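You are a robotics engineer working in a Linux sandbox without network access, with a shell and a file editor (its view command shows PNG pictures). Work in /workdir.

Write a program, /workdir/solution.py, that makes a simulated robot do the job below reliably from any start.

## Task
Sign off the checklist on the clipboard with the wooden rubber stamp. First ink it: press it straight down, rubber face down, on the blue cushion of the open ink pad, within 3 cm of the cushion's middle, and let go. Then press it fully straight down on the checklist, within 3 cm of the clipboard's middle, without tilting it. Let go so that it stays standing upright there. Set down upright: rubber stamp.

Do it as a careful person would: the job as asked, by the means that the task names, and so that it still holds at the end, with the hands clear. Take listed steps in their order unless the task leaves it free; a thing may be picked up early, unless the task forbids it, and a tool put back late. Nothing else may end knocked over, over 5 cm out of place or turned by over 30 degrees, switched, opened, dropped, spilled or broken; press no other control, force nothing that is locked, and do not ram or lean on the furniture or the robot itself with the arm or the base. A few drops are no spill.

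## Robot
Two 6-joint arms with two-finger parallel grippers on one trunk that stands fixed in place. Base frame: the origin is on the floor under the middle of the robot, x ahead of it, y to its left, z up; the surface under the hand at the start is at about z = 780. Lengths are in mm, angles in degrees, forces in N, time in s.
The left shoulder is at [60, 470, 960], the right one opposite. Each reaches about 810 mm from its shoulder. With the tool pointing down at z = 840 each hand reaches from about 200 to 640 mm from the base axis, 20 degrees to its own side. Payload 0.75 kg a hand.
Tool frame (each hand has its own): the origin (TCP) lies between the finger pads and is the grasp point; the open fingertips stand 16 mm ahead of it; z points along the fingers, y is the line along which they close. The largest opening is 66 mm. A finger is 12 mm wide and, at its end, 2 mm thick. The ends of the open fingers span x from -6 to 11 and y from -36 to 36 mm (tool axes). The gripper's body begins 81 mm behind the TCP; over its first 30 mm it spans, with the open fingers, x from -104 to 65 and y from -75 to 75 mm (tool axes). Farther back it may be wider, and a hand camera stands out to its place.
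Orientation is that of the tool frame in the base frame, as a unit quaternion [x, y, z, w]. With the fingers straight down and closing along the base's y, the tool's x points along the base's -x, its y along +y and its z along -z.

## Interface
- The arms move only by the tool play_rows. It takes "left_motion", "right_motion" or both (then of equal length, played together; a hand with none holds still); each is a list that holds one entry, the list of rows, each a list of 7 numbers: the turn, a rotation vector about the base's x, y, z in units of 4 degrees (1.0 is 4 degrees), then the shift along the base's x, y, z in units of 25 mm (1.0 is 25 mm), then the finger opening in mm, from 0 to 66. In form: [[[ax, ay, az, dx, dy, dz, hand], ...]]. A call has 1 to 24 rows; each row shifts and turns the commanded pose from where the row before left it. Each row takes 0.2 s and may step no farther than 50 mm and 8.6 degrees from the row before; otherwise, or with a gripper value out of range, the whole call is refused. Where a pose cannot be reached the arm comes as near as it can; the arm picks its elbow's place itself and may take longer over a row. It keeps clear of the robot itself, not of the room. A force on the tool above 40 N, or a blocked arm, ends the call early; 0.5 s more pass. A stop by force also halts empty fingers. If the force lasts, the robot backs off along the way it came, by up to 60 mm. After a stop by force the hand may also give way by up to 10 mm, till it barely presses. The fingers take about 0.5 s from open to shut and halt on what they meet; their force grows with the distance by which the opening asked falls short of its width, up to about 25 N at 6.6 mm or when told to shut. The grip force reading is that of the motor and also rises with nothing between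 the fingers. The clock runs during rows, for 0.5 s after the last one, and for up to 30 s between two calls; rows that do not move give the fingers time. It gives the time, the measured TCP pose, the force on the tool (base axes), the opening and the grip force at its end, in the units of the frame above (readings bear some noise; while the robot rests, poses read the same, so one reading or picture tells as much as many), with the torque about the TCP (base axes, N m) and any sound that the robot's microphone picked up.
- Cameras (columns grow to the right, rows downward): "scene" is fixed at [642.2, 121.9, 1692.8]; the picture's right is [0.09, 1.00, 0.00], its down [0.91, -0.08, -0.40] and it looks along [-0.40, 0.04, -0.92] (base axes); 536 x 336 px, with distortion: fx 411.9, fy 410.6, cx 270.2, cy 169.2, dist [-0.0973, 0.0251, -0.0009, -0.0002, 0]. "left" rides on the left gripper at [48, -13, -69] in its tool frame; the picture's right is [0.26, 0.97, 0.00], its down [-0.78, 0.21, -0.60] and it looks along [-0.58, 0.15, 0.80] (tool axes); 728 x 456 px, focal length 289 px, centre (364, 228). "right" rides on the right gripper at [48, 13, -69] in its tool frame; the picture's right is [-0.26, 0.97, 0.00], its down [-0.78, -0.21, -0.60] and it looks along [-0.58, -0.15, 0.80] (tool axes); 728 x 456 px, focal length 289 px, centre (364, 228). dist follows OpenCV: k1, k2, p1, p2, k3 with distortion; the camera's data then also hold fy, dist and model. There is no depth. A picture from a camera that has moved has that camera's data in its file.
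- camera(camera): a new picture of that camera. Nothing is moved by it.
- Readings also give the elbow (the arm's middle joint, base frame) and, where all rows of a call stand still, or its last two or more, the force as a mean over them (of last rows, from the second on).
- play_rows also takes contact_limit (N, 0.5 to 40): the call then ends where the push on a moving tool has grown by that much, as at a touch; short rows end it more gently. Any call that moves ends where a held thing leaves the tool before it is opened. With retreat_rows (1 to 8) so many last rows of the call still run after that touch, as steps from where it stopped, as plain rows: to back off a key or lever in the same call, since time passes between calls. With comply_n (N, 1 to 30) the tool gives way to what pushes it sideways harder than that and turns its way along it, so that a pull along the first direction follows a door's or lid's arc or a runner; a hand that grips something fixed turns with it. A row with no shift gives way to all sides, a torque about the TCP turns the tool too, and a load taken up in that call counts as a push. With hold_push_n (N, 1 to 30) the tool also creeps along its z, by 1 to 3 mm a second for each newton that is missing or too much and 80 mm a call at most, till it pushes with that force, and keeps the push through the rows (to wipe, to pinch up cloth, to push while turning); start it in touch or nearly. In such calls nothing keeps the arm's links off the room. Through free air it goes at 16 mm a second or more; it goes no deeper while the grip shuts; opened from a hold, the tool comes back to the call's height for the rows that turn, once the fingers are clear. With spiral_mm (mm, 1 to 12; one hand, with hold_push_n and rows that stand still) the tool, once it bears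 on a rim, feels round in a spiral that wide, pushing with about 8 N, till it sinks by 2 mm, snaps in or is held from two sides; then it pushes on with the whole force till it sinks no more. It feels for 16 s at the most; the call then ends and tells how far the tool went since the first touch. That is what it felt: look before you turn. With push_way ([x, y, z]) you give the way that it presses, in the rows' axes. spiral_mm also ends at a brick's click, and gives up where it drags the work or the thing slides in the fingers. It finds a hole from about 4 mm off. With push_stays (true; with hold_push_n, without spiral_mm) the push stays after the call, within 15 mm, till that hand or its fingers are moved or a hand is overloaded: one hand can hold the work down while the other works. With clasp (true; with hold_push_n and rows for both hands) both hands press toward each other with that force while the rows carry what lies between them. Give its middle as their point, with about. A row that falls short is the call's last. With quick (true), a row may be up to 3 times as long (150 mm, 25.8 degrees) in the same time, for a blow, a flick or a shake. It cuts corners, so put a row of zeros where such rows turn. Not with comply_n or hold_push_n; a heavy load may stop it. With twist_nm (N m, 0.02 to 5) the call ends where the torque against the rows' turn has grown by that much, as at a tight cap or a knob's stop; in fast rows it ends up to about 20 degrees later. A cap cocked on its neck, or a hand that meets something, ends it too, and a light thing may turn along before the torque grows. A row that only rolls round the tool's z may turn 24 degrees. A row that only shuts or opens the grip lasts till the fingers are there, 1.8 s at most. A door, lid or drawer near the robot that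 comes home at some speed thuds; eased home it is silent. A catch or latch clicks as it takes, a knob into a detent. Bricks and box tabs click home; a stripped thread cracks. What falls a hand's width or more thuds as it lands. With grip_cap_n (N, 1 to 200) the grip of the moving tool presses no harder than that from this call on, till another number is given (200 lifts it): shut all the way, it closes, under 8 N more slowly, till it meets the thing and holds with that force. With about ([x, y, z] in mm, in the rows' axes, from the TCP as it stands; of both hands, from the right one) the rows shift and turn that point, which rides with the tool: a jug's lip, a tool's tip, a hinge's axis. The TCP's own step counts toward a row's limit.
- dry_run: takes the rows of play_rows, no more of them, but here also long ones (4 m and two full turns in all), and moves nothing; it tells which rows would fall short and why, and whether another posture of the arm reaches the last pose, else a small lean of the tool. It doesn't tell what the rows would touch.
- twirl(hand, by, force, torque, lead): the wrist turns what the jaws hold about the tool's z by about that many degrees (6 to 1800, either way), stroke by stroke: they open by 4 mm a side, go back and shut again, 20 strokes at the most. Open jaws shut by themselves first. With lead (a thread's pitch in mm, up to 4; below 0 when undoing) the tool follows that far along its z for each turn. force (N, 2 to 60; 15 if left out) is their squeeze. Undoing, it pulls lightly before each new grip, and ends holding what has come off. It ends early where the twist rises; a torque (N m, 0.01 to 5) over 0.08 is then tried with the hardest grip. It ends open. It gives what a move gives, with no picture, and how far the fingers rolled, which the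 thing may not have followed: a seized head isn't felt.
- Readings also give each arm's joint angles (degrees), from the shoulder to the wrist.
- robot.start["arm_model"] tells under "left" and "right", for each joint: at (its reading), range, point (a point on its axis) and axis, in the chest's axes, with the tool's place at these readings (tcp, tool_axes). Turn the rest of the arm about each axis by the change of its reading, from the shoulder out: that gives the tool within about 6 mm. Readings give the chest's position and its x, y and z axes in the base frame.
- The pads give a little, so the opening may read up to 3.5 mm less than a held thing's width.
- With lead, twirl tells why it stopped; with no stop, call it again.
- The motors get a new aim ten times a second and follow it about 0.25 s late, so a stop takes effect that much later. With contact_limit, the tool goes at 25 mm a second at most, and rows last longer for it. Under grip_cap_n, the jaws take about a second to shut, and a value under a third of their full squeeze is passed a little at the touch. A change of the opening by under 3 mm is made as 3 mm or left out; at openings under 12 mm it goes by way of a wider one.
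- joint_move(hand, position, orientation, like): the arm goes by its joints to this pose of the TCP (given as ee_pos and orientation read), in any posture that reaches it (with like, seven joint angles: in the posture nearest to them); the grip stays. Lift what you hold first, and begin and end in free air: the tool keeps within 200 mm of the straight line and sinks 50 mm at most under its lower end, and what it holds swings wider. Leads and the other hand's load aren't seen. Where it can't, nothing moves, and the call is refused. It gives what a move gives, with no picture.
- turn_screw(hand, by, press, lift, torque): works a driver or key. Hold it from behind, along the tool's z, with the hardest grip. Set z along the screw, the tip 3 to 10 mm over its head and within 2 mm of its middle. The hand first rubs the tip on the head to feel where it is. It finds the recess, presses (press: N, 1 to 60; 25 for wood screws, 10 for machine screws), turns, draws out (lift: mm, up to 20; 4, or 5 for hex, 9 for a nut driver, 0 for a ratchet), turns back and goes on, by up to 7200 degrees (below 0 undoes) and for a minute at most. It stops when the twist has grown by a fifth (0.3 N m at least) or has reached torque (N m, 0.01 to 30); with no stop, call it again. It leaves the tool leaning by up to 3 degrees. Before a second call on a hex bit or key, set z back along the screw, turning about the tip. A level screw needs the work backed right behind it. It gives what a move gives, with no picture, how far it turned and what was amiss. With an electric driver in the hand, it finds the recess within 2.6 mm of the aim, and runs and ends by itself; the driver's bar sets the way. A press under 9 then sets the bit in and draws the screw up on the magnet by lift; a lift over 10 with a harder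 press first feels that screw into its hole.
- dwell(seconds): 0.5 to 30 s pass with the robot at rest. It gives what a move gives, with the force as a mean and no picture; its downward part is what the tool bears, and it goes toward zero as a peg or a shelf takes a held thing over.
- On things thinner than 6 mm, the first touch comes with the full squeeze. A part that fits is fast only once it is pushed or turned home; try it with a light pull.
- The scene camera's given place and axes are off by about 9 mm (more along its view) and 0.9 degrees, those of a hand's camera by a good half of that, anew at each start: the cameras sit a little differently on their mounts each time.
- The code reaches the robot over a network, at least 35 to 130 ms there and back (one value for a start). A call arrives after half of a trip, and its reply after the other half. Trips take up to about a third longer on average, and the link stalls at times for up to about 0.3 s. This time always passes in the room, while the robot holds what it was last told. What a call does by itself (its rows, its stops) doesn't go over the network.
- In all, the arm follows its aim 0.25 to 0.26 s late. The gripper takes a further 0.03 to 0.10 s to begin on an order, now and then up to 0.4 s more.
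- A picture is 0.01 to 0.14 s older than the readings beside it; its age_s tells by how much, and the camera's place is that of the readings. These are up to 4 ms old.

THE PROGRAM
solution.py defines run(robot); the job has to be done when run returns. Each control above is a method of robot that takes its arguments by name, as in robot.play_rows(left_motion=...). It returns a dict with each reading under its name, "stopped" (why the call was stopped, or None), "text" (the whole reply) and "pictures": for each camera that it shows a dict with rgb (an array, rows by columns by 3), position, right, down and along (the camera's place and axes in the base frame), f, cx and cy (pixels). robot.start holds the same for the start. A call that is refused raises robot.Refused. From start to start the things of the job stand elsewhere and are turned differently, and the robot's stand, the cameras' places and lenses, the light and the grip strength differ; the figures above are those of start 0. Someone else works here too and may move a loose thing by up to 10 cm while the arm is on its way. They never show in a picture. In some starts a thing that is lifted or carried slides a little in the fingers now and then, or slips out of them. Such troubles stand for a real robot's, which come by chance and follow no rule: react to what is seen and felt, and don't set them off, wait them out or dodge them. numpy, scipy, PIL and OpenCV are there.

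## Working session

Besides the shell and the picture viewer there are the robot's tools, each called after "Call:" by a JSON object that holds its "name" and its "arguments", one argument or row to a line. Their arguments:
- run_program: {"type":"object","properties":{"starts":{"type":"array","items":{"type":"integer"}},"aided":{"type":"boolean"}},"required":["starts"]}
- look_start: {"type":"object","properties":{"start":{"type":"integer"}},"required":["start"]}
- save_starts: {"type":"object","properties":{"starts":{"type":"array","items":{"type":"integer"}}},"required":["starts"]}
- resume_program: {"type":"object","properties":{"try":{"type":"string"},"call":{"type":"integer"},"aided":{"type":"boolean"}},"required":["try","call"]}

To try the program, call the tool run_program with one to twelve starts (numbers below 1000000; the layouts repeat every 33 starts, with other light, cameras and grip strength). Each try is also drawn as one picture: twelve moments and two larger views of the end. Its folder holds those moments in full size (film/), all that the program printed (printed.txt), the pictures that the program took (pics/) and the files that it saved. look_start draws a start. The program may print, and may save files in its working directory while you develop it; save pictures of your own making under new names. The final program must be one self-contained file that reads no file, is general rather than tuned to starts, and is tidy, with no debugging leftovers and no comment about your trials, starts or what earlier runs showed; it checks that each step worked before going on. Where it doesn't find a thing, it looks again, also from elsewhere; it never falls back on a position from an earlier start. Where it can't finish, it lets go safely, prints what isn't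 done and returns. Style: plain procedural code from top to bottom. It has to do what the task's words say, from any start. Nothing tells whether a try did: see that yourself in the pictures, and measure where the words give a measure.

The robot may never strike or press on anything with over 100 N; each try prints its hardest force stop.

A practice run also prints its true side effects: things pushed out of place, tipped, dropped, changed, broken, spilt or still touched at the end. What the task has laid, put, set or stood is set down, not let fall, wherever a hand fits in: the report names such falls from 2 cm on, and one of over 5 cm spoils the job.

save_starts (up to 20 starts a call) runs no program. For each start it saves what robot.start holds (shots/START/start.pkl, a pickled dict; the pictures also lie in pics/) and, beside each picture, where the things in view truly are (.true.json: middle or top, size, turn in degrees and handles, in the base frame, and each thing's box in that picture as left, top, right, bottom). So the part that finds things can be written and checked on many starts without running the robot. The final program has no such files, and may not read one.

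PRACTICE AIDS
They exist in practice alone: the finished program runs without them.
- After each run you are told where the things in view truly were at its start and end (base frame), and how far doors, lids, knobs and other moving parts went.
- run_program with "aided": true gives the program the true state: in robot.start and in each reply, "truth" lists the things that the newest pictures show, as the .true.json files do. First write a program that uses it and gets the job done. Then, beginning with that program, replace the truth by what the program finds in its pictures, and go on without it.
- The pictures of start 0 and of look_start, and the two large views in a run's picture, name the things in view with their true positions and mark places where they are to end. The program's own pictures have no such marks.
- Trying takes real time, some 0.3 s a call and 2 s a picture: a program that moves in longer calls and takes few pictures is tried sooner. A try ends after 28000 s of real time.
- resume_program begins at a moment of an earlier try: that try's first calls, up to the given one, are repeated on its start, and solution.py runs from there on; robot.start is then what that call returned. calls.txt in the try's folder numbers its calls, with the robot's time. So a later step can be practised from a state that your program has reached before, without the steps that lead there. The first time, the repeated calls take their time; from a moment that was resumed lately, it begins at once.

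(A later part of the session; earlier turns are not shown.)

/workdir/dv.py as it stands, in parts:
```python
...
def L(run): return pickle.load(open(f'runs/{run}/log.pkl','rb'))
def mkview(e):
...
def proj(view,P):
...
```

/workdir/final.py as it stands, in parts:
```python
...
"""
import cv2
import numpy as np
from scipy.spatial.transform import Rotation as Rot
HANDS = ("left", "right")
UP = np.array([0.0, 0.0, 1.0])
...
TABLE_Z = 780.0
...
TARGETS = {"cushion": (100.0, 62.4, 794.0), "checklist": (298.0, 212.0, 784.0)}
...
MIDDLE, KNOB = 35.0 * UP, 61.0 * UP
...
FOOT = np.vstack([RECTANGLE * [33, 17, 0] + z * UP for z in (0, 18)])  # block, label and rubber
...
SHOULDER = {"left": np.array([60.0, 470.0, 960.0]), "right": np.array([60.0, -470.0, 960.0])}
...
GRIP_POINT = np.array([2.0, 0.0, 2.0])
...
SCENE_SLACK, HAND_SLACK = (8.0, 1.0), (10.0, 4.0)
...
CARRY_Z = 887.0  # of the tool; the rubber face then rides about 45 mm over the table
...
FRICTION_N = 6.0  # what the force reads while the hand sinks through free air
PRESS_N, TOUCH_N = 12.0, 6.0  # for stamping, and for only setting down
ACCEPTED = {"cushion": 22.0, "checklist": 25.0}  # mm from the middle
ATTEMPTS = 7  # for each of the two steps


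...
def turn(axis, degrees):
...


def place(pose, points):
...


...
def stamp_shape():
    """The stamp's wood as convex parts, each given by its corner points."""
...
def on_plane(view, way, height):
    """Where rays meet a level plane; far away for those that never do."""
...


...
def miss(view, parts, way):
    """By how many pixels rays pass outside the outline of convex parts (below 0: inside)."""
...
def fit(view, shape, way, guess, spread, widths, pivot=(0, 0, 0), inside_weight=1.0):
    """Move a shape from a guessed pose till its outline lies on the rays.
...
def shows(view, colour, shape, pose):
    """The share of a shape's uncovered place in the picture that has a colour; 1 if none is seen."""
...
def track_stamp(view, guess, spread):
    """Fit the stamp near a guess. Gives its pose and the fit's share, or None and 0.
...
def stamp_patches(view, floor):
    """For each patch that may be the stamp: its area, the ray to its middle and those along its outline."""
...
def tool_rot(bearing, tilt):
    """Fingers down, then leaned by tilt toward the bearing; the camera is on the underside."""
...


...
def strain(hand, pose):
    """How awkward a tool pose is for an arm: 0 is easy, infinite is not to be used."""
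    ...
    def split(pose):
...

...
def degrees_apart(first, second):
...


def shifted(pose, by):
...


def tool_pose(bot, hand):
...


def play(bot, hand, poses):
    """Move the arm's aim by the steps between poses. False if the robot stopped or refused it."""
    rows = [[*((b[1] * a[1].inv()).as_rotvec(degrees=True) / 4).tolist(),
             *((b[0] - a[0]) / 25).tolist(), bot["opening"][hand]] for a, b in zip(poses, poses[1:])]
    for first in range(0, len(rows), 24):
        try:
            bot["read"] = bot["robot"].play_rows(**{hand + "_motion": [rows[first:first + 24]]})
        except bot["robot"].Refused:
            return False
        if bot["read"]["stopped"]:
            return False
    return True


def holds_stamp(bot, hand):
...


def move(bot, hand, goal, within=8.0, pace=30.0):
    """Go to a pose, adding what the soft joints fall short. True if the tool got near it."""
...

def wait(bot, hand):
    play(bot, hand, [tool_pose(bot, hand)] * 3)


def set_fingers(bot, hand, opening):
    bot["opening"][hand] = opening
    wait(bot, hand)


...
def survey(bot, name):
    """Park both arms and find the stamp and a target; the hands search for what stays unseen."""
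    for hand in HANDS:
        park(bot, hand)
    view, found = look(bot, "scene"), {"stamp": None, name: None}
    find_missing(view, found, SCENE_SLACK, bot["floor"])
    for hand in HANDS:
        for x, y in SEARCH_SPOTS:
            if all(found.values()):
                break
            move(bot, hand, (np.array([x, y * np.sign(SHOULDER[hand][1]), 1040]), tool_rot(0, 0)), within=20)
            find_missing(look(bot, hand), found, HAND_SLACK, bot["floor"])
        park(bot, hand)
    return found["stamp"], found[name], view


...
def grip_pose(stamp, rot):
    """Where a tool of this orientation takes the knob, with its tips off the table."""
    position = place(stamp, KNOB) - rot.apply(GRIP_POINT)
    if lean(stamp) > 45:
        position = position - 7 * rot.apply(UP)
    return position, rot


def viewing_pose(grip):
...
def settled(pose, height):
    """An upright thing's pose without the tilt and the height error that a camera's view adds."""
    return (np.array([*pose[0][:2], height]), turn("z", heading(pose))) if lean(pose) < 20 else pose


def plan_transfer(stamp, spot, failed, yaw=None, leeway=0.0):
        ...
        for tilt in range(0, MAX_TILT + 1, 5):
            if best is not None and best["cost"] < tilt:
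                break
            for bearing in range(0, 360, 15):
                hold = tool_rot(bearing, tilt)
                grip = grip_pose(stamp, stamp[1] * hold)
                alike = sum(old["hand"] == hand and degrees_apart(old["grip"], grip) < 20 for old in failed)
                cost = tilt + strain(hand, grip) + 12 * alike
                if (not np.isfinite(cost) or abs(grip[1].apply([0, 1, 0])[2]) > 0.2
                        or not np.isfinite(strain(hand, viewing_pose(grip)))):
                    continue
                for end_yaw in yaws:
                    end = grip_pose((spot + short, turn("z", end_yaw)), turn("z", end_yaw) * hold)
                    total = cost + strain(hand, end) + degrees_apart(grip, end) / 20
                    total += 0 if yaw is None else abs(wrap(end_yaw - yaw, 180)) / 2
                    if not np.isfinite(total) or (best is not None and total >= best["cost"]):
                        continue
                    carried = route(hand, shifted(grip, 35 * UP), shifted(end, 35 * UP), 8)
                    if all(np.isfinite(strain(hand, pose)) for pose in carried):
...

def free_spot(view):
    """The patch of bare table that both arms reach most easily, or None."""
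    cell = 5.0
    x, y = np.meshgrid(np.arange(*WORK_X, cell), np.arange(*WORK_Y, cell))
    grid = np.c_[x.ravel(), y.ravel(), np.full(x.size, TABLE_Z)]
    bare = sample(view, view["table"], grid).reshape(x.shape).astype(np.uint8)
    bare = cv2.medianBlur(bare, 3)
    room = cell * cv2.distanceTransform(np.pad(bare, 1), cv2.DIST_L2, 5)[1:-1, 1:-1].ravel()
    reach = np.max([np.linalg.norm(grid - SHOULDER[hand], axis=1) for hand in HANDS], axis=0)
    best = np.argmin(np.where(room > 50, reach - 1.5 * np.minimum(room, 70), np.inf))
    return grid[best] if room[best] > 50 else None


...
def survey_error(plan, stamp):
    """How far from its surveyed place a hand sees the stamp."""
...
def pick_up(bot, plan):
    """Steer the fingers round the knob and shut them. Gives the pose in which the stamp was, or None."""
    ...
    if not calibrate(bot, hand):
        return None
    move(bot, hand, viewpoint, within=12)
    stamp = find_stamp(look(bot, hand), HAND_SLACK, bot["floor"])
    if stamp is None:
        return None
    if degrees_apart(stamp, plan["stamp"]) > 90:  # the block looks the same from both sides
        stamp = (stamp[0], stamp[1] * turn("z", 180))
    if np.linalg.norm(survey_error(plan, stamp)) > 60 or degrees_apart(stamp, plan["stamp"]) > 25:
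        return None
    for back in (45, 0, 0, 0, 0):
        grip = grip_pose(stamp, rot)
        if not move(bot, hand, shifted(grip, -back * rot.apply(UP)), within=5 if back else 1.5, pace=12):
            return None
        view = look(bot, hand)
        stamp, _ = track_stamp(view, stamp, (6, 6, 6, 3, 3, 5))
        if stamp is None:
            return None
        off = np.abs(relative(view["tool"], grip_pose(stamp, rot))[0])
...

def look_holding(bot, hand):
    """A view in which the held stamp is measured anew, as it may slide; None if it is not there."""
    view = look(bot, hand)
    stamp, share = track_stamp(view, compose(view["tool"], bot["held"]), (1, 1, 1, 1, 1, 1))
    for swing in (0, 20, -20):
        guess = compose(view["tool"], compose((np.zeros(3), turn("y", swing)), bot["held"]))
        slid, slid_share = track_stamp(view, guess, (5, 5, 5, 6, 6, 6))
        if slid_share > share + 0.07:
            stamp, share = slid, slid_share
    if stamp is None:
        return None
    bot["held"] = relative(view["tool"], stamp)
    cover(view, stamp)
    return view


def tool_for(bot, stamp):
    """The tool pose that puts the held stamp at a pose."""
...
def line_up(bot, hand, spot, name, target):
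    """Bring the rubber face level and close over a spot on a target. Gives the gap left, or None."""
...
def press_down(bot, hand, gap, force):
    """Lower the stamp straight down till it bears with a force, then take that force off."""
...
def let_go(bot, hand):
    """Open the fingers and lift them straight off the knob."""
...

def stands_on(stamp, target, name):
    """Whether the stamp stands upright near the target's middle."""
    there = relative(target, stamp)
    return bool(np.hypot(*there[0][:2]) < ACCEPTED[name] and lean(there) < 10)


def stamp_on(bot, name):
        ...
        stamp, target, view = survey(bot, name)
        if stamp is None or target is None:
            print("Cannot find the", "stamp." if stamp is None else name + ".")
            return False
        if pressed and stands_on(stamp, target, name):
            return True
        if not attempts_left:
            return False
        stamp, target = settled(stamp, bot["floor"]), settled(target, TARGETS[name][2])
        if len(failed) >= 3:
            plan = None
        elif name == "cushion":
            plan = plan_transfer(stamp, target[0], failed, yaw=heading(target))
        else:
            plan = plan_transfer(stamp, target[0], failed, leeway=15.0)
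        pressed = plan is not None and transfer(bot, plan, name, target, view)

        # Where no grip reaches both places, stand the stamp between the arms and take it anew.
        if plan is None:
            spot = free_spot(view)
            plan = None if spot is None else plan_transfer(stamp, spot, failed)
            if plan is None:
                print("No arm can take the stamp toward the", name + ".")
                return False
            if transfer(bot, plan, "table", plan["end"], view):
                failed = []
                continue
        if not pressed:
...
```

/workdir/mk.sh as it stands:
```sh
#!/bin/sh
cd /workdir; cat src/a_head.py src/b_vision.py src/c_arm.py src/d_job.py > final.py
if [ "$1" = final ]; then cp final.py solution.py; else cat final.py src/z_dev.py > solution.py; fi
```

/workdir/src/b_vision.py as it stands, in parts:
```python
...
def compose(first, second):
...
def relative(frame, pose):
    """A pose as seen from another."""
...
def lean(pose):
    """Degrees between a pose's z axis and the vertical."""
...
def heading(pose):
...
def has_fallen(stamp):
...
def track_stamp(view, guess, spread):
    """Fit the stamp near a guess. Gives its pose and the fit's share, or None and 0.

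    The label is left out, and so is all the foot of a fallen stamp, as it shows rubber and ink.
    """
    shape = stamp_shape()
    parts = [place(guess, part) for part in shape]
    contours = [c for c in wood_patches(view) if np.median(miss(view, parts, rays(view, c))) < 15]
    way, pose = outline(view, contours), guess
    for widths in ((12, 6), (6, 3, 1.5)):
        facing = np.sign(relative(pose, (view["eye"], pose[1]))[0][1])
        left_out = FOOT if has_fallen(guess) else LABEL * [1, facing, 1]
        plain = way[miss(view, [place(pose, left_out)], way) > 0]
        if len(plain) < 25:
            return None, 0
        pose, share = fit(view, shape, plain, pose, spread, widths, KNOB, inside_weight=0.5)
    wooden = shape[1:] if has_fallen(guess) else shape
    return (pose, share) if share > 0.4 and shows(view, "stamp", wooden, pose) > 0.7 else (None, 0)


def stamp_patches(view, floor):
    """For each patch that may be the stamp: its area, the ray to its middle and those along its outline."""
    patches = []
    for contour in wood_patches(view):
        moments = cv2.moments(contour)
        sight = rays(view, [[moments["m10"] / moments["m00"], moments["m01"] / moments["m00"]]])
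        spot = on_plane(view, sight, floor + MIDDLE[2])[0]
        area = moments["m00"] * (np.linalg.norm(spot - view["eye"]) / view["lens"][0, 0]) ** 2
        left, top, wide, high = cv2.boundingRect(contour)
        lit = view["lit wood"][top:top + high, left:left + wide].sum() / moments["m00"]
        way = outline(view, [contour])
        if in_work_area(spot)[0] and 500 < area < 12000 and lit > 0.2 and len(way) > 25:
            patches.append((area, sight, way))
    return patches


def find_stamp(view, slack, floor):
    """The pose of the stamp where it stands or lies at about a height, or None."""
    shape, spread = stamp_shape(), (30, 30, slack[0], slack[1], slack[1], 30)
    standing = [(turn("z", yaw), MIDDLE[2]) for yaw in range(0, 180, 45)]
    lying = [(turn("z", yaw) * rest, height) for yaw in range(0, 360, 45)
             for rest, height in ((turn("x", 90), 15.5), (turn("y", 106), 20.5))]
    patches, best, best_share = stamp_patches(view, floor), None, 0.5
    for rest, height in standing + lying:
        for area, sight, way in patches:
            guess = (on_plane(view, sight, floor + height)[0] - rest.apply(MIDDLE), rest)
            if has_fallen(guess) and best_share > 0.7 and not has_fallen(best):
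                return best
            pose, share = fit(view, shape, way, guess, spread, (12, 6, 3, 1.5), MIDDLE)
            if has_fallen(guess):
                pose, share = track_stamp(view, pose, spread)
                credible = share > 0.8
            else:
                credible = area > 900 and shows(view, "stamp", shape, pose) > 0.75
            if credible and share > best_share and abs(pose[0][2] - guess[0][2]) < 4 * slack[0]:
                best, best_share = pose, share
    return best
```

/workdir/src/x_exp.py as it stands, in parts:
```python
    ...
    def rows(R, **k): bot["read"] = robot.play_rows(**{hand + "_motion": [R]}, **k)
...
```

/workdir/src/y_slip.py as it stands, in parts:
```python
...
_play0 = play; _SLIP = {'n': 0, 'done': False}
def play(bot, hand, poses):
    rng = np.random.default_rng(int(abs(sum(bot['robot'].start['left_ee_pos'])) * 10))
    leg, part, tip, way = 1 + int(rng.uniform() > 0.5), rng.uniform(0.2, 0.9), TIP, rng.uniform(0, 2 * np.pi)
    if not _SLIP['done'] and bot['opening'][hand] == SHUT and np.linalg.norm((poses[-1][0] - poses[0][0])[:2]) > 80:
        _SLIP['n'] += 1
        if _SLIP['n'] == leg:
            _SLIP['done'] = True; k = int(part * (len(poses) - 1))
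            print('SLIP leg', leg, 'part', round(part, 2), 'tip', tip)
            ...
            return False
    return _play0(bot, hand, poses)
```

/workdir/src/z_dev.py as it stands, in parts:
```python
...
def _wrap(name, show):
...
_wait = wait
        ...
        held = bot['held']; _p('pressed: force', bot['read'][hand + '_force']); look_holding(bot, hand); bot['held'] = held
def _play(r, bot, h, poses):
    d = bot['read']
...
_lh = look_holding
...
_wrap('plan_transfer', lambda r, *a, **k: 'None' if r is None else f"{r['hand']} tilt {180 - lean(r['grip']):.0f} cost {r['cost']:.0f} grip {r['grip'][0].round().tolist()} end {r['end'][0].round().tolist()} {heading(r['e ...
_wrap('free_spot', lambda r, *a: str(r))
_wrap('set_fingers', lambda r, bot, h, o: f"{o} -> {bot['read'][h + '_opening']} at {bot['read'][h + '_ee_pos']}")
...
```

```bash
cd /workdir && cat > dbgfall.py <<'E'
from dv import *
import final
ims=[]
for r,i in [a.split(':') for a in sys.argv[1:]]:
    e=L(r)[int(i)]; v=mkview(e); t=e['truth']['rubber stamp']; sl=SCENE_SLACK if e['tag']=='scene' else HAND_SLACK
    shape, spread = stamp_shape(), (30, 30, sl[0], sl[1], sl[1], 30)
    d=np.array(t['handles'][0])-t['centre']; d/=np.linalg.norm(d); yaw=np.degrees(np.arctan2(d[1],d[0]))
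    print(r,i,t['tilt'],[round(a) for a,_,_ in stamp_patches(v,780.)])
    u=proj(v,np.array(t['centre']))[0].astype(int)
    for area,sight,way in stamp_patches(v,780.):
        for rest,h in ((turn('z',yaw+90)*turn('x',90),15.5),(turn('z',yaw)*turn('y',106),20.5)):
            guess=(on_plane(v,sight,780+h)[0]-rest.apply(MIDDLE),rest)
            pose,share=fit(v,shape,way,guess,spread,(12,6,3,1.5),MIDDLE)
            p2,s2=track_stamp(v,pose,spread)
            plain=way[miss(v,[place(pose,FOOT)],way)>0]
            print('  ',round(area),len(way),len(plain),'rough',round(share,2),(place(pose,KNOB)-t['handles'][0]).round(),'shows',round(shows(v,'stamp',shape[1:],pose),2),'tracked',round(s2,2),p2 and (place(p2,KNOB)-t['handles'][0]).round())
E
python3 dbgfall.py 016_start12:7 016_start12:13 016_start12:15 016_start17:6 016_start17:9 017_start17:8 017_start17:16 017_start12:25 017_start12:18
```

```text
016_start12 7 89 [620, 716, 1068, 1476, 1846]
   620 33 19 rough 0.55 [163. 392.  -1.] shows 0.52 tracked 0 None
   620 33 20 rough 0.55 [145. 385.  -3.] shows 0.54 tracked 0 None
   716 26 13 rough 0.42 [163. 272.  -0.] shows 0.5 tracked 0 None
   716 26 7 rough 0.46 [161. 279.  -2.] shows 0.5 tracked 0 None
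   1068 32 21 rough 0.59 [13.  7. -0.] shows 0.62 tracked 0 None
   1068 32 24 rough 0.69 [-3.  1. -4.] shows 1.0 tracked 0 None
   1476 56 44 rough 0.3 [127.  79.  -0.] shows 0.7 tracked 0 None
   1476 56 42 rough 0.32 [125.  81.  -3.] shows 0.86 tracked 0 None
   1846 67 45 rough 0.25 [251.  89.   0.] shows 0.23 tracked 0 None
   1846 67 51 rough 0.25 [235. 116.  -3.] shows 0.38 tracked 0 None
016_start12 13 89 [605]
   605 65 45 rough 0.35 [128.  57.  -2.] shows 0.29 tracked 0 None
   605 65 54 rough 0.2 [128.  49.  -8.] shows 0.61 tracked 0 None
016_start12 15 89 [782]
   782 97 54 rough 0.22 [182. 113.  -1.] shows 0.03 tracked 0 None
   782 97 54 rough 0.29 [158. 132.  -3.] shows 0.15 tracked 0 None
016_start17 6 109 [2091, 556, 744, 739, 1637, 605]
   2091 79 53 rough 0.39 [-2.  4. -2.] shows 0.8 tracked 0.41 [-1.  6. -1.]
   2091 79 31 rough 0.49 [-0.  4. -5.] shows 0.96 tracked 0.56 [ 1.  5. -6.]
   556 43 30 rough 0.37 [ -12. -336.   -3.] shows 0.42 tracked 0 None
   556 43 33 rough 0.28 [ -24. -334.   -5.] shows 0.27 tracked 0 None
   744 68 33 rough 0.26 [ 45. -84.  -3.] shows 0.56 tracked 0 None
   744 68 39 rough 0.32 [ 29. -94.  -5.] shows 0.43 tracked 0 None
   739 40 29 rough 0.3 [  42. -213.   -2.] shows 0.32 tracked 0 None
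   739 40 23 rough 0.35 [  19. -182.   -5.] shows 0.5 tracked 0 None
   1637 95 74 rough 0.37 [  16. -408.   -2.] shows 0.6 tracked 0 None
   1637 95 73 rough 0.33 [   8. -403.   -5.] shows 0.91 tracked 0 None
   605 35 19 rough 0.4 [  87. -273.   -3.] shows 0.46 tracked 0 None
   605 35 17 rough 0.29 [  74. -250.   -5.] shows 0.5 tracked 0 None
016_start17 9 109 [501, 2447]
   501 81 57 rough 0.33 [ 45. -85.  -2.] shows 0.43 tracked 0 None
   501 81 45 rough 0.26 [ 36. -65.  -6.] shows 0.26 tracked 0 None
   2447 134 77 rough 0.44 [20.  2.  5.] shows 0.49 tracked 0 None
   2447 134 34 rough 0.69 [26.  2. -0.] shows 0.6 tracked 0 None
017_start17 8 104 [822, 543, 757, 749, 1604, 664]
   822 40 40 rough 0.7 [ 1.  1. -4.] shows 0.52 tracked 0 None
   822 40 22 rough 0.72 [ 2.  1. -7.] shows 0.6 tracked 0 None
   543 43 32 rough 0.3 [  60. -192.   -5.] shows 0.8 tracked 0 None
   543 43 16 rough 0.28 [  60. -185.   -7.] shows 0.86 tracked 0 None
   757 70 41 rough 0.29 [117.  46.  -4.] shows 0.57 tracked 0 None
   757 70 37 rough 0.26 [111.  51.  -6.] shows 0.73 tracked 0 None
   749 41 32 rough 0.29 [108. -57.  -4.] shows 0.6 tracked 0 None
   749 41 27 rough 0.44 [106. -42.  -7.] shows 0.54 tracked 0 None
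   1604 94 57 rough 0.35 [  85. -277.   -3.] shows 0.8 tracked 0 None
   1604 94 46 rough 0.33 [  85. -278.   -6.] shows 0.95 tracked 0 None
   664 39 35 rough 0.51 [ 157. -123.   -4.] shows 0.81 tracked 0 None
   664 39 15 rough 0.38 [ 160. -125.   -8.] shows 0.81 tracked 0 None
017_start17 16 104 [982, 558, 501, 929]
   982 99 56 rough 0.31 [ 210. -244.   -4.] shows 0.77 tracked 0 None
   982 99 38 rough 0.39 [ 203. -240.   -1.] shows 0.71 tracked 0 None
   558 44 28 rough 0.41 [ 104. -267.  -10.] shows 0.82 tracked 0 None
   558 44 2 rough 0.48 [  80. -273.   -9.] shows 0.08 tracked 0 None
   501 53 38 rough 0.4 [108. -56.  -4.] shows 0.54 tracked 0 None
   501 53 50 rough 0.49 [101. -43.  -7.] shows 0.44 tracked 0 None
   929 78 44 rough 0.19 [ 23. -15.  -2.] shows 0.51 tracked 0 None
   929 78 64 rough 0.68 [ 8.  8. -5.] shows 0.83 tracked 0.84 [ 4.  8. -1.]
017_start12 25 94 [994]
   994 183 160 rough 0.51 [-2.  5. -7.] shows 0.98 tracked 0.79 [-8.  6. -1.]
   994 183 126 rough 0.6 [-8.  6. -0.] shows 0.96 tracked 0 None
017_start12 18 94 [962, 665, 522, 1460]
   962 30 19 rough 0.53 [20. -1. -1.] shows 0.57 tracked 0 None
   962 30 9 rough 0.63 [27. 10. -3.] shows 0.5 tracked 0 None
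   665 43 22 rough 0.42 [155.  74.  -1.] shows 0.52 tracked 0 None
   665 43 30 rough 0.49 [138.  68.  -3.] shows 0.46 tracked 0 None
   522 28 17 rough 0.64 [  92. -171.   -0.] shows 0.46 tracked 0 None
   522 28 20 rough 0.25 [  79. -169.   -3.] shows 0.14 tracked 0 None
   1460 56 44 rough 0.3 [ 119. -241.   -0.] shows 0.7 tracked 0 None
   1460 56 42 rough 0.38 [ 108. -241.   -2.] shows 0.91 tracked 0 None
```

```bash
cd /workdir && python3 - <<'E'
def sub(p, pairs):
    s=open(p).read()
    for a,b in pairs:
        assert s.count(a)==1,(p,a,s.count(a))
        s=s.replace(a,b)
    open(p,'w').write(s)
s=open('src/b_vision.py').read()
a=s.index('def find_stamp(')
s=s[:a]+'''def find_stamp(view, slack, floor):
    """The pose of the stamp where it stands, or else lies, at about a height; or None."""
    shape, spread = stamp_shape(), (30, 30, slack[0], slack[1], slack[1], 30)
    standing = [(turn("z", yaw), MIDDLE[2]) for yaw in range(0, 180, 45)]
    lying = [(turn("z", yaw) * rest, height) for yaw in range(0, 360, 45)
             for rest, height in ((turn("x", 90), 15.5), (turn("y", 106), 20.5))]
    best, best_share = None, 0.5
    for rests, least_area, least_share in ((standing, 900, 0.5), (lying, 500, 0.75)):
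        if best_share > 0.7:
            break
        for (sight, way), (rest, height) in product(stamp_patches(view, floor, least_area), rests):
            guess = (on_plane(view, sight, floor + height)[0] - rest.apply(MIDDLE), rest)
            pose, share = fit(view, shape, way, guess, spread, (12, 6, 3, 1.5), MIDDLE)
            if rests is lying:
                pose, share = track_stamp(view, pose, spread)
            elif shows(view, "stamp", shape, pose) < 0.75:
                continue
            if share > max(best_share, least_share) and abs(pose[0][2] - guess[0][2]) < 4 * slack[0]:
                best, best_share = pose, share
    return best
'''
open('src/b_vision.py','w').write(s)
sub('src/b_vision.py',[
 ('def stamp_patches(view, floor):','def stamp_patches(view, floor, least_area):'),
 ('its area, the ray to its middle and those','the ray through its middle, and those'),
 ('500 < area < 12000','least_area < area < 12000'),('append((area, sight, way))','append((sight, way))'),
 ('len(plain) < 25','len(plain) < 20')])
sub('src/a_head.py',[
 ('import cv2\n','from itertools import product\n\nimport cv2\n'),
 ('PRESS_N, TOUCH_N = 12.0, 6.0  # for stamping, and for only setting down\n','PRESS_N, TOUCH_N = 12.0, 6.0  # for stamping, and for only setting down\nFULL_GRIP_N, LIGHT_GRIP_N = 200.0, 1.0\nHANGING = 35.0  # degrees from upright to which a fallen stamp swings in the light grip\n')])
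sub('src/c_arm.py',[
 ('def play(bot, hand, poses):','def play(bot, hand, poses, **options):'),
 ('play_rows(**{hand + "_motion": [rows[first:first + 24]]})','play_rows(**{hand + "_motion": [rows[first:first + 24]]}, **options)'),
 ('''def wait(bot, hand):
    play(bot, hand, [tool_pose(bot, hand)] * 3)


def set_fingers(bot, hand, opening):
    bot["opening"][hand] = opening
    wait(bot, hand)
''','''def wait(bot, hand, **options):
    play(bot, hand, [tool_pose(bot, hand)] * 3, **options)


def set_fingers(bot, hand, opening):
    """Open or shut the fingers, and wait till they rest."""
    bot["opening"][hand] = opening
    for _ in range(12):
        before = bot["read"][hand + "_opening"]
        wait(bot, hand)
        if abs(bot["read"][hand + "_opening"] - before) < 1:
            break
'''),
 ('{"stamp": None, name: None}','{"stamp": bot.pop("fallen", None), name: None}')])
sub('src/d_job.py',[
 ('''    position = place(stamp, KNOB) - rot.apply(GRIP_POINT)
    if lean(stamp) > 45:
        position = position - 7 * rot.apply(UP)
    return position, rot
''','''    return place(stamp, KNOB) - rot.apply(GRIP_POINT + 7 * has_fallen(stamp) * UP), rot
'''),
 ('''                if (not np.isfinite(cost) or abs(grip[1].apply([0, 1, 0])[2]) > 0.2
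                        or not np.isfinite(strain(hand, viewing_pose(grip)))):
''','''                if not np.isfinite(cost) or not np.isfinite(strain(hand, viewing_pose(grip))):
'''),
 ('''def free_spot(view):
    """The patch of bare table that both arms reach most easily, or None."""
''','''def plan_pinch(stamp):
    """The easiest hand and grip for lifting the fallen stamp so that it can swing, or None."""
    plans = []
    for hand, side, tilt, roll in product(HANDS, (1, -1), range(-20, 45, 5), range(-20, 25, 5)):
        x, y, _ = side * stamp[1].apply(UP)
        rot = turn("z", np.degrees(np.arctan2(y, x))) * turn("x", roll) * tool_rot(0, tilt)
        grip = grip_pose(stamp, rot)
        cost = strain(hand, grip) + strain(hand, viewing_pose(grip))
        cost += abs(tilt + side * HANGING - 20) + 2 * abs(roll)
        if np.isfinite(cost):
            plans.append({"cost": cost, "hand": hand, "stamp": stamp, "grip": grip})
    return min(plans, key=lambda plan: plan["cost"], default=None)


def free_spot(view, points):
    """A roomy patch of bare table that is as near as can be to all the points, or None."""
'''),
 ('np.linalg.norm(grid - SHOULDER[hand], axis=1) for hand in HANDS','np.linalg.norm(grid - point, axis=1) for point in points'),
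 ('spot = free_spot(view)','spot = free_spot(view, SHOULDER.values())'),
 ('''    if np.linalg.norm(survey_error(plan, stamp)) > 60 or degrees_apart(stamp, plan["stamp"]) > 25:
        return None
''','''    askew = lean(relative(plan["stamp"], stamp)) if has_fallen(stamp) else degrees_apart(stamp, plan["stamp"])
    if np.linalg.norm(survey_error(plan, stamp)) > 60 or askew > 25:
        bot["fallen"] = stamp if has_fallen(stamp) else None
        return None
'''),
 ('def look_holding(bot, hand):','def look_holding(bot, hand, spins=(0,)):'),
 ('''    for swing in (0, 20, -20):
        guess = compose(view["tool"], compose((np.zeros(3), turn("y", swing)), bot["held"]))
        slid, slid_share = track_stamp(view, guess, (5, 5, 5, 6, 6, 6))
''','''    for swing, spin in product((0, 20, -20), spins):
        position, rot = compose(view["tool"], compose((np.zeros(3), turn("y", swing)), bot["held"]))
        slid, slid_share = track_stamp(view, (position, rot * turn("z", spin)), (5, 5, 5, 6, 6, 6))
'''),
 ('''def stands_on(''','''def stand_up(bot, plan, surveyed):
    """Lift the fallen stamp so lightly by its knob that its foot swings down, and stand it on the table."""
    hand = plan["hand"]
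    wait(bot, hand, grip_cap_n=LIGHT_GRIP_N)
    fallen = pick_up(bot, plan)
    taken = tool_pose(bot, hand)
    if fallen is not None:
        move(bot, hand, shifted(taken, (CARRY_Z - taken[0][2]) * UP), pace=5)
    wait(bot, hand, grip_cap_n=FULL_GRIP_N)
    if holds_stamp(bot, hand):
        side = np.sign(bot["held"][1].apply(UP)[0])
        swing = turn("y", side * (lean(plan["stamp"]) - HANGING))
        bot["held"] = compose((np.zeros(3), swing), bot["held"])
        spot = free_spot(surveyed, [0.85 * taken[0] + 0.15 * SHOULDER[hand]])
        if look_holding(bot, hand, spins=(0, 90)) and spot is not None:
            ends = [(spot, turn("z", yaw)) for yaw in range(0, 360, 15)]
            costs = [strain(hand, tool_for(bot, end)) + degrees_apart(taken, tool_for(bot, end)) / 20
                     for end in ends]
            if np.isfinite(min(costs)):
                line_up(bot, hand, ends[np.argmin(costs)], "table", None)
        press_down(bot, hand, compose(tool_pose(bot, hand), bot["held"])[0][2] - TABLE_Z, TOUCH_N)
    bot["floor"] = TABLE_Z
    let_go(bot, hand)


def stands_on('''),
 ('''        stamp, target = settled(stamp, bot["floor"]), settled(target, TARGETS[name][2])
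''','''        if has_fallen(stamp):
            pressed, plan = False, plan_pinch(stamp)
            if plan is None:
                print("The stamp has fallen over where no arm can take it.")
                return False
            stand_up(bot, plan, view)
            continue
        stamp, target = settled(stamp, bot["floor"]), settled(target, TARGETS[name][2])
'''),
 ('''    return (np.array([*pose[0][:2], height]), turn("z", heading(pose))) if lean(pose) < 20 else pose''','''    return np.array([*pose[0][:2], height]), turn("z", heading(pose))'''),
])
sub('src/z_dev.py',[
 ('def wait(bot, hand):\n    import sys\n    _wait(bot, hand)','def wait(bot, hand, **k):\n    import sys\n    _wait(bot, hand, **k)'),
 ('def _play(r, bot, h, poses):','def _play(r, bot, h, poses, **k):'),
 ('def look_holding(bot, hand):\n    v = _lh(bot, hand);','def look_holding(bot, hand, **k):\n    v = _lh(bot, hand, **k);'),
 ("_wrap('free_spot'","""_wrap('plan_pinch', lambda r, *a, **k: 'None' if r is None else f"{r['hand']} tilt {180 - lean(r['grip']):.0f} cost {r['cost']:.0f} grip {r['grip'][0].round().tolist()} held {relative(r['grip'], r['stamp'])[1].apply(UP).round(2).tolist()}")\n_wrap('stand_up', lambda r, *a: 'done')\n_wrap('free_spot'""")])
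sub('src/y_slip.py',[('def play(bot, hand, poses):','def play(bot, hand, poses, **o):'),('    return _play0(bot, hand, poses)','    return _play0(bot, hand, poses, **o)')])
E
./mk.sh; python3 - <<'E'
from final import *
# sign check of the swing: the knob end has to come up
for side in (1,-1):
    stamp=(np.array([400,-300,795.]),turn('x',90)); x,y,_=side*stamp[1].apply(UP)
    g=grip_pose(stamp,turn('z',np.degrees(np.arctan2(y,x)))*tool_rot(0,10)); held=relative(g,stamp)
    s=np.sign(held[1].apply(UP)[0]); h=compose((np.zeros(3),turn('y',s*(90-HANGING))),held)
    print(side,held[0].round(),lean(compose(g,h)),h[1].apply(UP).round(2))
import time; t=time.time(); p=plan_pinch(stamp); print(time.time()-t,p['hand'],p['cost'])
# how often is there a pinch?
ok=[];
for x in (300,380,460):
  for y in (-400,-200,0,100):
    print(x,y,''.join('.' if plan_pinch((np.array([x,y,795.]),turn('z',a)*turn('x',90))) else 'X' for a in range(0,360,30)))
E
```

```text
1 [62.  0. -2.] 34.999999999999964 [-0.71 -0.   -0.71]
-1 [-58.   0.  20.] 34.999999999999986 [ 0.42 -0.   -0.91]
0.08495116233825684 right 9.103992231096715
300 -400 ............
300 -200 ............
300 0 ............
300 100 ............
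380 -400 ............
380 -200 ............
380 0 ............
380 100 ............
460 -400 ............
460 -200 ............
460 0 ............
460 100 ............
```

```bash
cd /workdir && (cat final.py; echo; echo "TIP = 35"; cat src/y_slip.py src/z_dev.py) > solution.py && ls runs | grep 016_; cat res.py
```

```text
016_start12
016_start13
016_start17
016_start18
016_start23
016_start3
016_start4
016_start9
"""summary of a run's traces"""
import sys,glob,re
for a in sys.argv[1:]:
  for d in sorted(glob.glob(f'runs/{a}*'),key=lambda x:int(x.split('start')[1])):
    out=[]; last=''
    for l in open(d+'/trace.txt'):
        w=l.split()
        if len(w)<2: continue
        m=re.search(r'tilt (\d+)$',l.strip())
        if w[1]=='PIC' and m: last=m.group(1); pic=w[2]
        if w[1]=='plan_transfer': out.append('| '+('noplan' if w[2]=='None' else w[2][0]+w[4]))
        elif w[1]=='pressed:': out.append('F'+l.split(',')[-1].strip(' ]\n'))
        elif w[1]=='press_down': out.append(f't{last}')
        elif w[1]=='transfer': out.append(w[2][:3]+('+' if w[3]=='True' else f'-@{w[0]}'))
        elif 'STOP' in l: out.append(f'STOP@{w[0]}')
        elif 'FAILED' in l: out.append(f'FAILED@{w[0]}')
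        elif w[1] in('stands_on','register_scene') and w[2]=='False' or w[1]=='has_moved' and w[2]=='True' or w[1] in ('find_stamp','track_stamp','line_up','mount_error') and w[2]=='None' or w[1] in('find_target','track_target') and w[3]=='None': out.append(f'!{w[1]}@{w[0]}')
    print(d[5:],' '.join(out))
```

Call:
{"name": "run_program", "arguments": {
  "starts": [3,9,12,13,18,23],
  "aided": true
}}

```text
start 3: the program ran to its end; ended at 306 s after 232 calls; force stops 5, the hardest at 40 N; side effects: none; picture: runs/024_start3/film.png
truly, at the start (base frame, mm): rubber stamp middle [450.0, -118.0, 819.0], turned -90.0 degrees; ink pad top [456.0, -430.0, 794.0], turned 144.0 degrees; clipboard middle [453.0, 116.0, 789.0], turned -165.0 degrees; ink pad middle [435.0, -459.0, 788.0], turned 144.0 degrees
truly, at the end (base frame, mm): rubber stamp middle [445.0, 98.0, 823.0], turned -90.0 degrees; ink pad top [489.0, -417.0, 794.0], turned 143.0 degrees; clipboard middle [453.0, 116.0, 789.0], turned -165.0 degrees; ink pad middle [467.0, -446.0, 788.0], turned 143.0 degrees
SLIP leg 2 part 0.23 tip 35
Done: the stamp was inked and stands on the checklist.

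start 9: the program ran to its end; ended at 210 s after 177 calls; force stops 0; side effects: none; picture: runs/024_start9/film.png
truly, at the start (base frame, mm): rubber stamp middle [324.0, 163.0, 819.0], turned -90.0 degrees; ink pad top [429.0, -4.0, 794.0], turned -139.0 degrees; clipboard middle [416.0, 428.0, 789.0], turned 177.0 degrees; ink pad middle [453.0, -31.0, 788.0], turned -139.0 degrees; looped cloth scrap middle [710.0, 387.0, 785.0]; bundle ticket middle [716.0, 419.0, 780.0], its own corners [[680.0, 435.0, 780.0], [691.0, 390.0, 780.0], [751.0, 404.0, 780.0], [741.0, 449.0, 780.0]], 100% lying open; shirt back panel middle [690.0, -41.0, 783.0], its own corners [[594.0, 248.0, 783.0], [600.0, -325.0, 782.0], [638.0, -306.0, 784.0], [711.0, 120.0, 785.0]], 57% lying open
truly, at the end (base frame, mm): rubber stamp middle [418.0, 426.0, 823.0], turned 31.0 degrees; ink pad top [429.0, -4.0, 794.0], turned -139.0 degrees; clipboard middle [416.0, 428.0, 789.0], turned 177.0 degrees
SLIP leg 1 part 0.56 tip 35
Done: the stamp was inked and stands on the checklist.

start 12: the program ran to its end; ended at 143 s after 126 calls; force stops 0; side effects: none; picture: runs/024_start12/film.png
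truly, at the start (base frame, mm): rubber stamp middle [311.0, -194.0, 819.0], turned -90.0 degrees; ink pad top [486.0, -488.0, 794.0], turned 93.0 degrees; clipboard middle [377.0, 42.0, 789.0], turned -11.0 degrees; ink pad middle [450.0, -490.0, 788.0], turned 93.0 degrees; shirt back panel middle [640.0, -141.0, 783.0], its own corners [[544.0, 148.0, 783.0], [550.0, -425.0, 782.0], [588.0, -406.0, 784.0], [661.0, 20.0, 785.0]], 57% lying open
truly, at the end (base frame, mm): rubber stamp middle [373.0, 46.0, 823.0], turned -90.0 degrees; ink pad top [486.0, -488.0, 794.0], turned 93.0 degrees; clipboard middle [377.0, 42.0, 789.0], turned -11.0 degrees; ink pad middle [450.0, -490.0, 788.0], turned 93.0 degrees
truly, parts that move: iron heat dial turns from 0 (shut) to 240 (open) degrees: 180 at the start, 180 to 180 on the way, 180 at the end; steam button slides from 0 (shut) to 4 (open) mm: -0 at the start, -0 to -0 on the way, -0 at the end
SLIP leg 2 part 0.78 tip 35
Done: the stamp was inked and stands on the checklist.

start 13: the program ran to its end; ended at 213 s after 181 calls; force stops 0; side effects: none; picture: runs/024_start13/film.png
truly, at the start (base frame, mm): rubber stamp middle [454.0, -108.0, 819.0], turned -90.0 degrees; ink pad top [395.0, -272.0, 794.0], turned 114.0 degrees; clipboard middle [394.0, 99.0, 789.0], turned 0.0 degrees; ink pad middle [362.0, -287.0, 788.0], turned 114.0 degrees; shirt back panel middle [690.0, -91.0, 783.0], its own corners [[594.0, 198.0, 783.0], [600.0, -374.0, 782.0], [638.0, -356.0, 784.0], [711.0, 70.0, 785.0]], 57% lying open; shirt back panel middle [773.0, -82.0, 782.0], its own corners [[584.0, 193.0, 782.0], [599.0, -361.0, 782.0], [946.0, -338.0, 782.0], [876.0, 113.0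, 783.0]], 100% lying open; shirt back panel middle [779.0, -89.0, 781.0], its own corners [[592.0, 206.0, 781.0], [601.0, -392.0, 780.0], [955.0, -361.0, 780.0], [931.0, 192.0, 781.0]], 100% lying open; shirt back panel middle [776.0, -73.0, 780.0], its own corners [[579.0, 212.0, 780.0], [604.0, -373.0, 780.0], [954.0, -336.0, 780.0], [926.0, 213.0, 780.0]], 100% lying open
truly, at the end (base frame, mm): rubber stamp middle [395.0, 100.0, 823.0], turned 88.0 degrees; ink pad top [395.0, -272.0, 794.0], turned 114.0 degrees; clipboard middle [394.0, 99.0, 789.0], turned 0.0 degrees
SLIP leg 1 part 0.63 tip 35
Done: the stamp was inked and stands on the checklist.

start 18: the program ran to its end; ended at 228 s after 182 calls; force stops 0; side effects: none; picture: runs/024_start18/film.png
truly, at the start (base frame, mm): rubber stamp middle [461.0, 6.0, 819.0], turned -90.0 degrees; ink pad top [308.0, -88.0, 794.0], turned 163.0 degrees; clipboard middle [359.0, 313.0, 789.0], turned 11.0 degrees; uncut label strip middle [616.0, -758.0, 750.0], its own corners [[315.0, -685.0, 750.0], [307.0, -743.0, 750.0], [917.0, -831.0, 750.0], [925.0, -773.0, 750.0]], 100% lying open; looped cloth scrap middle [660.0, 287.0, 785.0]; bundle ticket middle [666.0, 320.0, 780.0], its own corners [[630.0, 335.0, 780.0], [641.0, 290.0, 780.0], [701.0, 304.0, 780.0], [691.0, 349.0, 780.0]], 100% lying open
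truly, at the end (base frame, mm): rubber stamp middle [353.0, 313.0, 823.0], turned -76.0 degrees; ink pad top [308.0, -88.0, 794.0], turned 163.0 degrees; clipboard middle [359.0, 313.0, 789.0], turned 11.0 degrees
SLIP leg 2 part 0.43 tip 35
Done: the stamp was inked and stands on the checklist.

start 23: the program ran to its end; ended at 136 s after 127 calls; force stops 0; side effects: none; picture: runs/024_start23/film.png
truly, at the start (base frame, mm): rubber stamp middle [529.0, 175.0, 819.0], turned -90.0 degrees; ink pad top [436.0, 34.0, 794.0], turned 168.0 degrees; clipboard middle [500.0, 372.0, 789.0], turned 106.0 degrees; ink pad middle [429.0, -1.0, 788.0], turned 168.0 degrees
truly, at the end (base frame, mm): rubber stamp middle [499.0, 377.0, 823.0], turned -14.0 degrees; ink pad top [436.0, 34.0, 794.0], turned 168.0 degrees; clipboard middle [500.0, 372.0, 789.0], turned 106.0 degrees
SLIP leg 2 part 0.87 tip 35
Done: the stamp was inked and stands on the checklist.
```

```bash
cd /workdir && python3 res.py 024; for s in 9 13 18; do echo == $s; awk '/plan_pinch/{f=1} f{print} /stand_up/{f=0}' runs/024_start$s/trace.txt | cut -c1-150 | grep -v "shows\|mount_err"; done
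```

```text
024_start3 | r0 F17.2 t0 cus+ | r40 STOP@89.3 FAILED@89.3 !line_up@89.3 che-@95.0 STOP@120.3 STOP@123.4 FAILED@123.4 STOP@156.0 STOP@159.2 FAILED@159.2 STOP@191.5 STOP@206.7 FAILED@206.7 | r40 che-@228.8 | r40 F16.4 t0 che+
024_start9 | l15 STOP@36.1 FAILED@36.1 !line_up@36.1 cus-@40.4 F12.8 t2 | l20 F20.2 t0 cus+ | l20 F20.0 t0 che+
024_start12 | r0 F20.2 t4 cus+ | r20 STOP@80.5 FAILED@80.5 !line_up@80.5 che-@84.9 | r20 F14.2 t0 che+
024_start13 | r5 STOP@32.3 FAILED@32.3 !line_up@32.3 cus-@36.6 F15.3 t3 | r0 F21.8 t0 cus+ | r35 F18.8 t1 che+
024_start18 | r25 F21.7 t0 cus+ | l25 STOP@83.1 FAILED@83.1 !line_up@83.1 che-@88.2 !track_stamp@112.0 F15.6 t1 | l0 F18.1 t2 che+
024_start23 | l5 F15.3 t1 cus+ | l15 STOP@82.5 FAILED@82.5 !line_up@82.5 che-@86.7 | l0 F21.0 t0 che+
== 9
  45.1 plan_pinch left tilt 5 cost 33 grip [320.0, 82.0, 802.0] held [-1.0, -0.0, -0.09]
  62.3 PIC 8 left true stamp [343.0, 63.0, 796.0] yaw -120.0 tilt 89
  62.3 find_stamp [374.5, 45.2, 796.5] z[-50.2, 27.7] yaw -119
  65.3 PIC 9 left true stamp [343.0, 63.0, 796.0] yaw -120.0 tilt 89
  65.3 track_stamp [376.8, 47.5, 794.3] z[-50.3, 27.4] yaw -119 knob in tool [3.7, -2.9, 53.1] [-57.0, 1.5] sh 0.99
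  66.9 PIC 10 left true stamp [343.0, 63.0, 796.0] yaw -120.0 tilt 89
  66.9 track_stamp [379.2, 48.4, 793.4] z[-50.4, 27.3] yaw -118 knob in tool [2.4, -2.3, 9.6] [-56.9, 2.2] sh 1.00
  66.9 register_scene True [2.9, -3.6, 0.0]
  71.4 set_fingers 0.0 -> 30.7 at [320.4, 78.2, 802.6]
  71.4 PIC 11 left true stamp [342.0, 62.0, 796.0] yaw -118.0 tilt 89
  71.4 track_stamp [378.3, 48.1, 792.8] z[-51.2, 25.7] yaw -117 knob in tool [2.2, 0.3, 7.6] [-56.8, 4.1]
  78.3 free_spot [345. 165. 780.]
  78.3 PIC 12 left true stamp [335.0, 66.0, 864.0] yaw -111.0 tilt 25
  78.3 track_stamp [348.7, 62.6, 826.4] z[-20.2, 9.0] yaw -111 knob in tool [4.5, 0.2, 6.4] [-17.5, 2.8]
  87.6 PIC 13 left true stamp [344.0, 165.0, 853.0] yaw 0.0 tilt 3
  87.6 track_stamp [345.9, 166.2, 815.1] z[-0.0, 0.0] yaw 1 knob in tool [4.5, 0.2, 6.1] [-17.4, 2.9]
  89.5 PIC 14 left true stamp [344.0, 165.0, 836.0] yaw -1.0 tilt 3
  89.5 track_stamp [346.5, 166.2, 798.3] z[-0.1, 0.0] yaw -0 knob in tool [4.5, 0.2, 6.0] [-17.4, 2.9]
  89.5 line_up 18.330367492262326
  95.5 pressed: force [-2.7, 3.1, 12.8]
  95.5 PIC 15 left true stamp [344.0, 165.0, 819.0] yaw -1.0 tilt 2
  95.5 track_stamp [345.8, 166.4, 781.6] z[1.3, 0.2] yaw 0 knob in tool [4.4, 0.0, 5.5] [-17.3, 4.5]
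  97.4 press_down (np.float64(19.291158671105677), 6.0) True at [345.1, 163.9, 849.5]
  99.5 set_fingers 66.0 -> 65.9 at [343.8, 165.4, 848.8]
 102.3 stand_up done
== 13
  40.0 plan_pinch right tilt 15 cost 26 grip [373.0, -174.0, 804.0] held [-0.97, 0.0, -0.25]
  51.2 PIC 7 right true stamp [398.0, -174.0, 796.0] yaw -80.0 tilt 89
  51.2 find_stamp [436.1, -158.7, 792.3] z[-55.6, -13.5] yaw -76
  54.5 PIC 8 right true stamp [398.0, -174.0, 796.0] yaw -80.0 tilt 89
  54.5 track_stamp [432.2, -157.1, 794.1] z[-55.6, -13.8] yaw -76 knob in tool [0.9, -0.7, 53.5] [-54.6, 4.0] sh 1.00
  57.8 PIC 9 right true stamp [398.0, -174.0, 796.0] yaw -80.0 tilt 89
  57.8 track_stamp [431.0, -157.8, 795.1] z[-55.6, -13.8] yaw -76 knob in tool [2.4, 1.2, 8.6] [-55.3, 3.8] sh 1.00
  57.8 register_scene True [-5.0, 1.0, -0.0]
  62.9 set_fingers 0.0 -> 30.8 at [370.8, -171.6, 803.4]
  62.9 PIC 10 right true stamp [399.0, -173.0, 796.0] yaw -81.0 tilt 89
  62.9 track_stamp [432.3, -157.5, 795.6] z[-55.9, -12.5] yaw -77 knob in tool [2.1, 0.0, 8.8] [-55.4, 2.9]
  69.8 free_spot [ 330. -120.  780.]
  69.8 PIC 11 right true stamp [391.0, -173.0, 863.0] yaw -80.0 tilt 35
  69.8 track_stamp [409.4, -160.4, 831.2] z[-32.7, -8.6] yaw -76 knob in tool [3.1, -0.0, 7.9] [-20.9, 2.5]
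  78.9 PIC 12 right true stamp [328.0, -121.0, 857.0] yaw 178.0 tilt 3
  78.9 track_stamp [328.6, -116.2, 815.8] z[-0.4, -0.3] yaw 180 knob in tool [3.0, -0.1, 8.2] [-20.7, 2.6]
  83.4 PIC 13 right true stamp [328.0, -125.0, 839.0] yaw 178.0 tilt 3
  83.4 track_stamp [328.5, -120.4, 798.5] z[0.0, 0.2] yaw 180 knob in tool [3.2, 0.0, 8.0] [-20.6, 2.6]
  83.4 line_up 18.512703080724805
  91.3 pressed: force [2.5, 2.3, 15.3]
  91.3 PIC 14 right true stamp [330.0, -122.0, 820.0] yaw 178.0 tilt 3
  91.3 track_stamp [330.4, -118.5, 779.7] z[-0.6, -0.1] yaw -180 knob in tool [3.2, 0.0, 7.9] [-20.7, 2.7]
  93.2 press_down (np.float64(17.925331238544686), 6.0) True at [330.3, -120.5, 848.7]
  95.5 set_fingers 66.0 -> 65.9 at [329.8, -121.8, 848.1]
  98.4 stand_up done
== 18
  93.5 plan_pinch left tilt 15 cost 7 grip [372.0, 77.0, 813.0] held [-1.0, -0.0, 0.02]
 108.7 PIC 18 left true stamp [357.0, 64.0, 796.0] yaw -47.0 tilt 89
 108.7 find_stamp [330.2, 32.2, 796.9] z[40.8, 40.2] yaw 135
 112.0 PIC 19 left true stamp [453.0, 38.0, 796.0] yaw -47.0 tilt 89
 112.0 track_stamp None sh 0.00
 114.2 set_fingers 66.0 -> 65.7 at [384.1, 85.3, 843.1]
 117.2 stand_up done
 122.9 plan_pinch left tilt 21 cost 43 grip [470.0, 53.0, 799.0] held [-1.0, 0.07, 0.01]
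 136.5 PIC 21 left true stamp [453.0, 38.0, 796.0] yaw -47.0 tilt 89
 136.5 find_stamp [426.0, 7.8, 796.7] z[41.3, 39.7] yaw 134
 141.8 PIC 22 left true stamp [453.0, 38.0, 796.0] yaw -47.0 tilt 89
 141.8 track_stamp [425.8, 8.7, 797.8] z[41.3, 39.7] yaw 134 knob in tool [3.5, 1.2, 52.0] [-54.9, 6.5] sh 1.00
 147.9 PIC 23 left true stamp [453.0, 38.0, 796.0] yaw -47.0 tilt 89
 147.9 track_stamp [425.8, 8.8, 795.8] z[41.1, 39.9] yaw 134 knob in tool [3.0, 2.3, 10.6] [-54.7, 6.4] sh 1.00
 147.9 register_scene True [1.4, 2.1, 0.0]
 153.3 set_fingers 0.0 -> 30.0 at [467.4, 56.4, 800.4]
 153.3 PIC 24 left true stamp [451.0, 39.0, 796.0] yaw -43.0 tilt 89
 153.3 track_stamp [425.8, 9.0, 795.0] z[38.2, 42.7] yaw 138 knob in tool [1.0, 0.5, 6.0] [-53.6, 10.2]
 160.7 free_spot [405. 100. 780.]
 160.7 PIC 25 left true stamp [463.0, 40.0, 868.0] yaw -31.0 tilt 37
 160.7 track_stamp [461.1, 15.3, 836.7] z[3.9, 34.1] yaw 150 knob in tool [3.8, 0.1, 4.3] [-9.8, 12.6]
 166.2 PIC 26 left true stamp [408.0, 102.0, 856.0] yaw -78.0 tilt 7
 166.2 track_stamp [413.2, 97.8, 815.9] z[-7.8, 2.3] yaw 102 knob in tool [4.0, 0.6, 6.8] [-1.9, 14.1]
 168.4 PIC 27 left true stamp [406.0, 103.0, 841.0] yaw -76.0 tilt 1
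 168.4 track_stamp [405.5, 100.4, 800.4] z[0.2, -0.0] yaw 105 knob in tool [4.1, 0.6, 6.8] [-1.9, 14.1]
 168.4 line_up 20.402975294721386
 175.9 pressed: force [7.0, -9.0, 15.6]
 175.9 PIC 28 left true stamp [408.0, 103.0, 819.0] yaw -76.0 tilt 1
 175.9 track_stamp [407.6, 100.2, 778.3] z[-0.5, 0.3] yaw 105 knob in tool [4.1, 0.7, 6.7] [-1.8, 14.3]
 177.7 press_down (np.float64(20.791787443779754), 6.0) True at [409.6, 99.7, 846.2]
 180.7 set_fingers 66.0 -> 65.7 at [409.9, 99.6, 844.7]
 183.6 stand_up done
```

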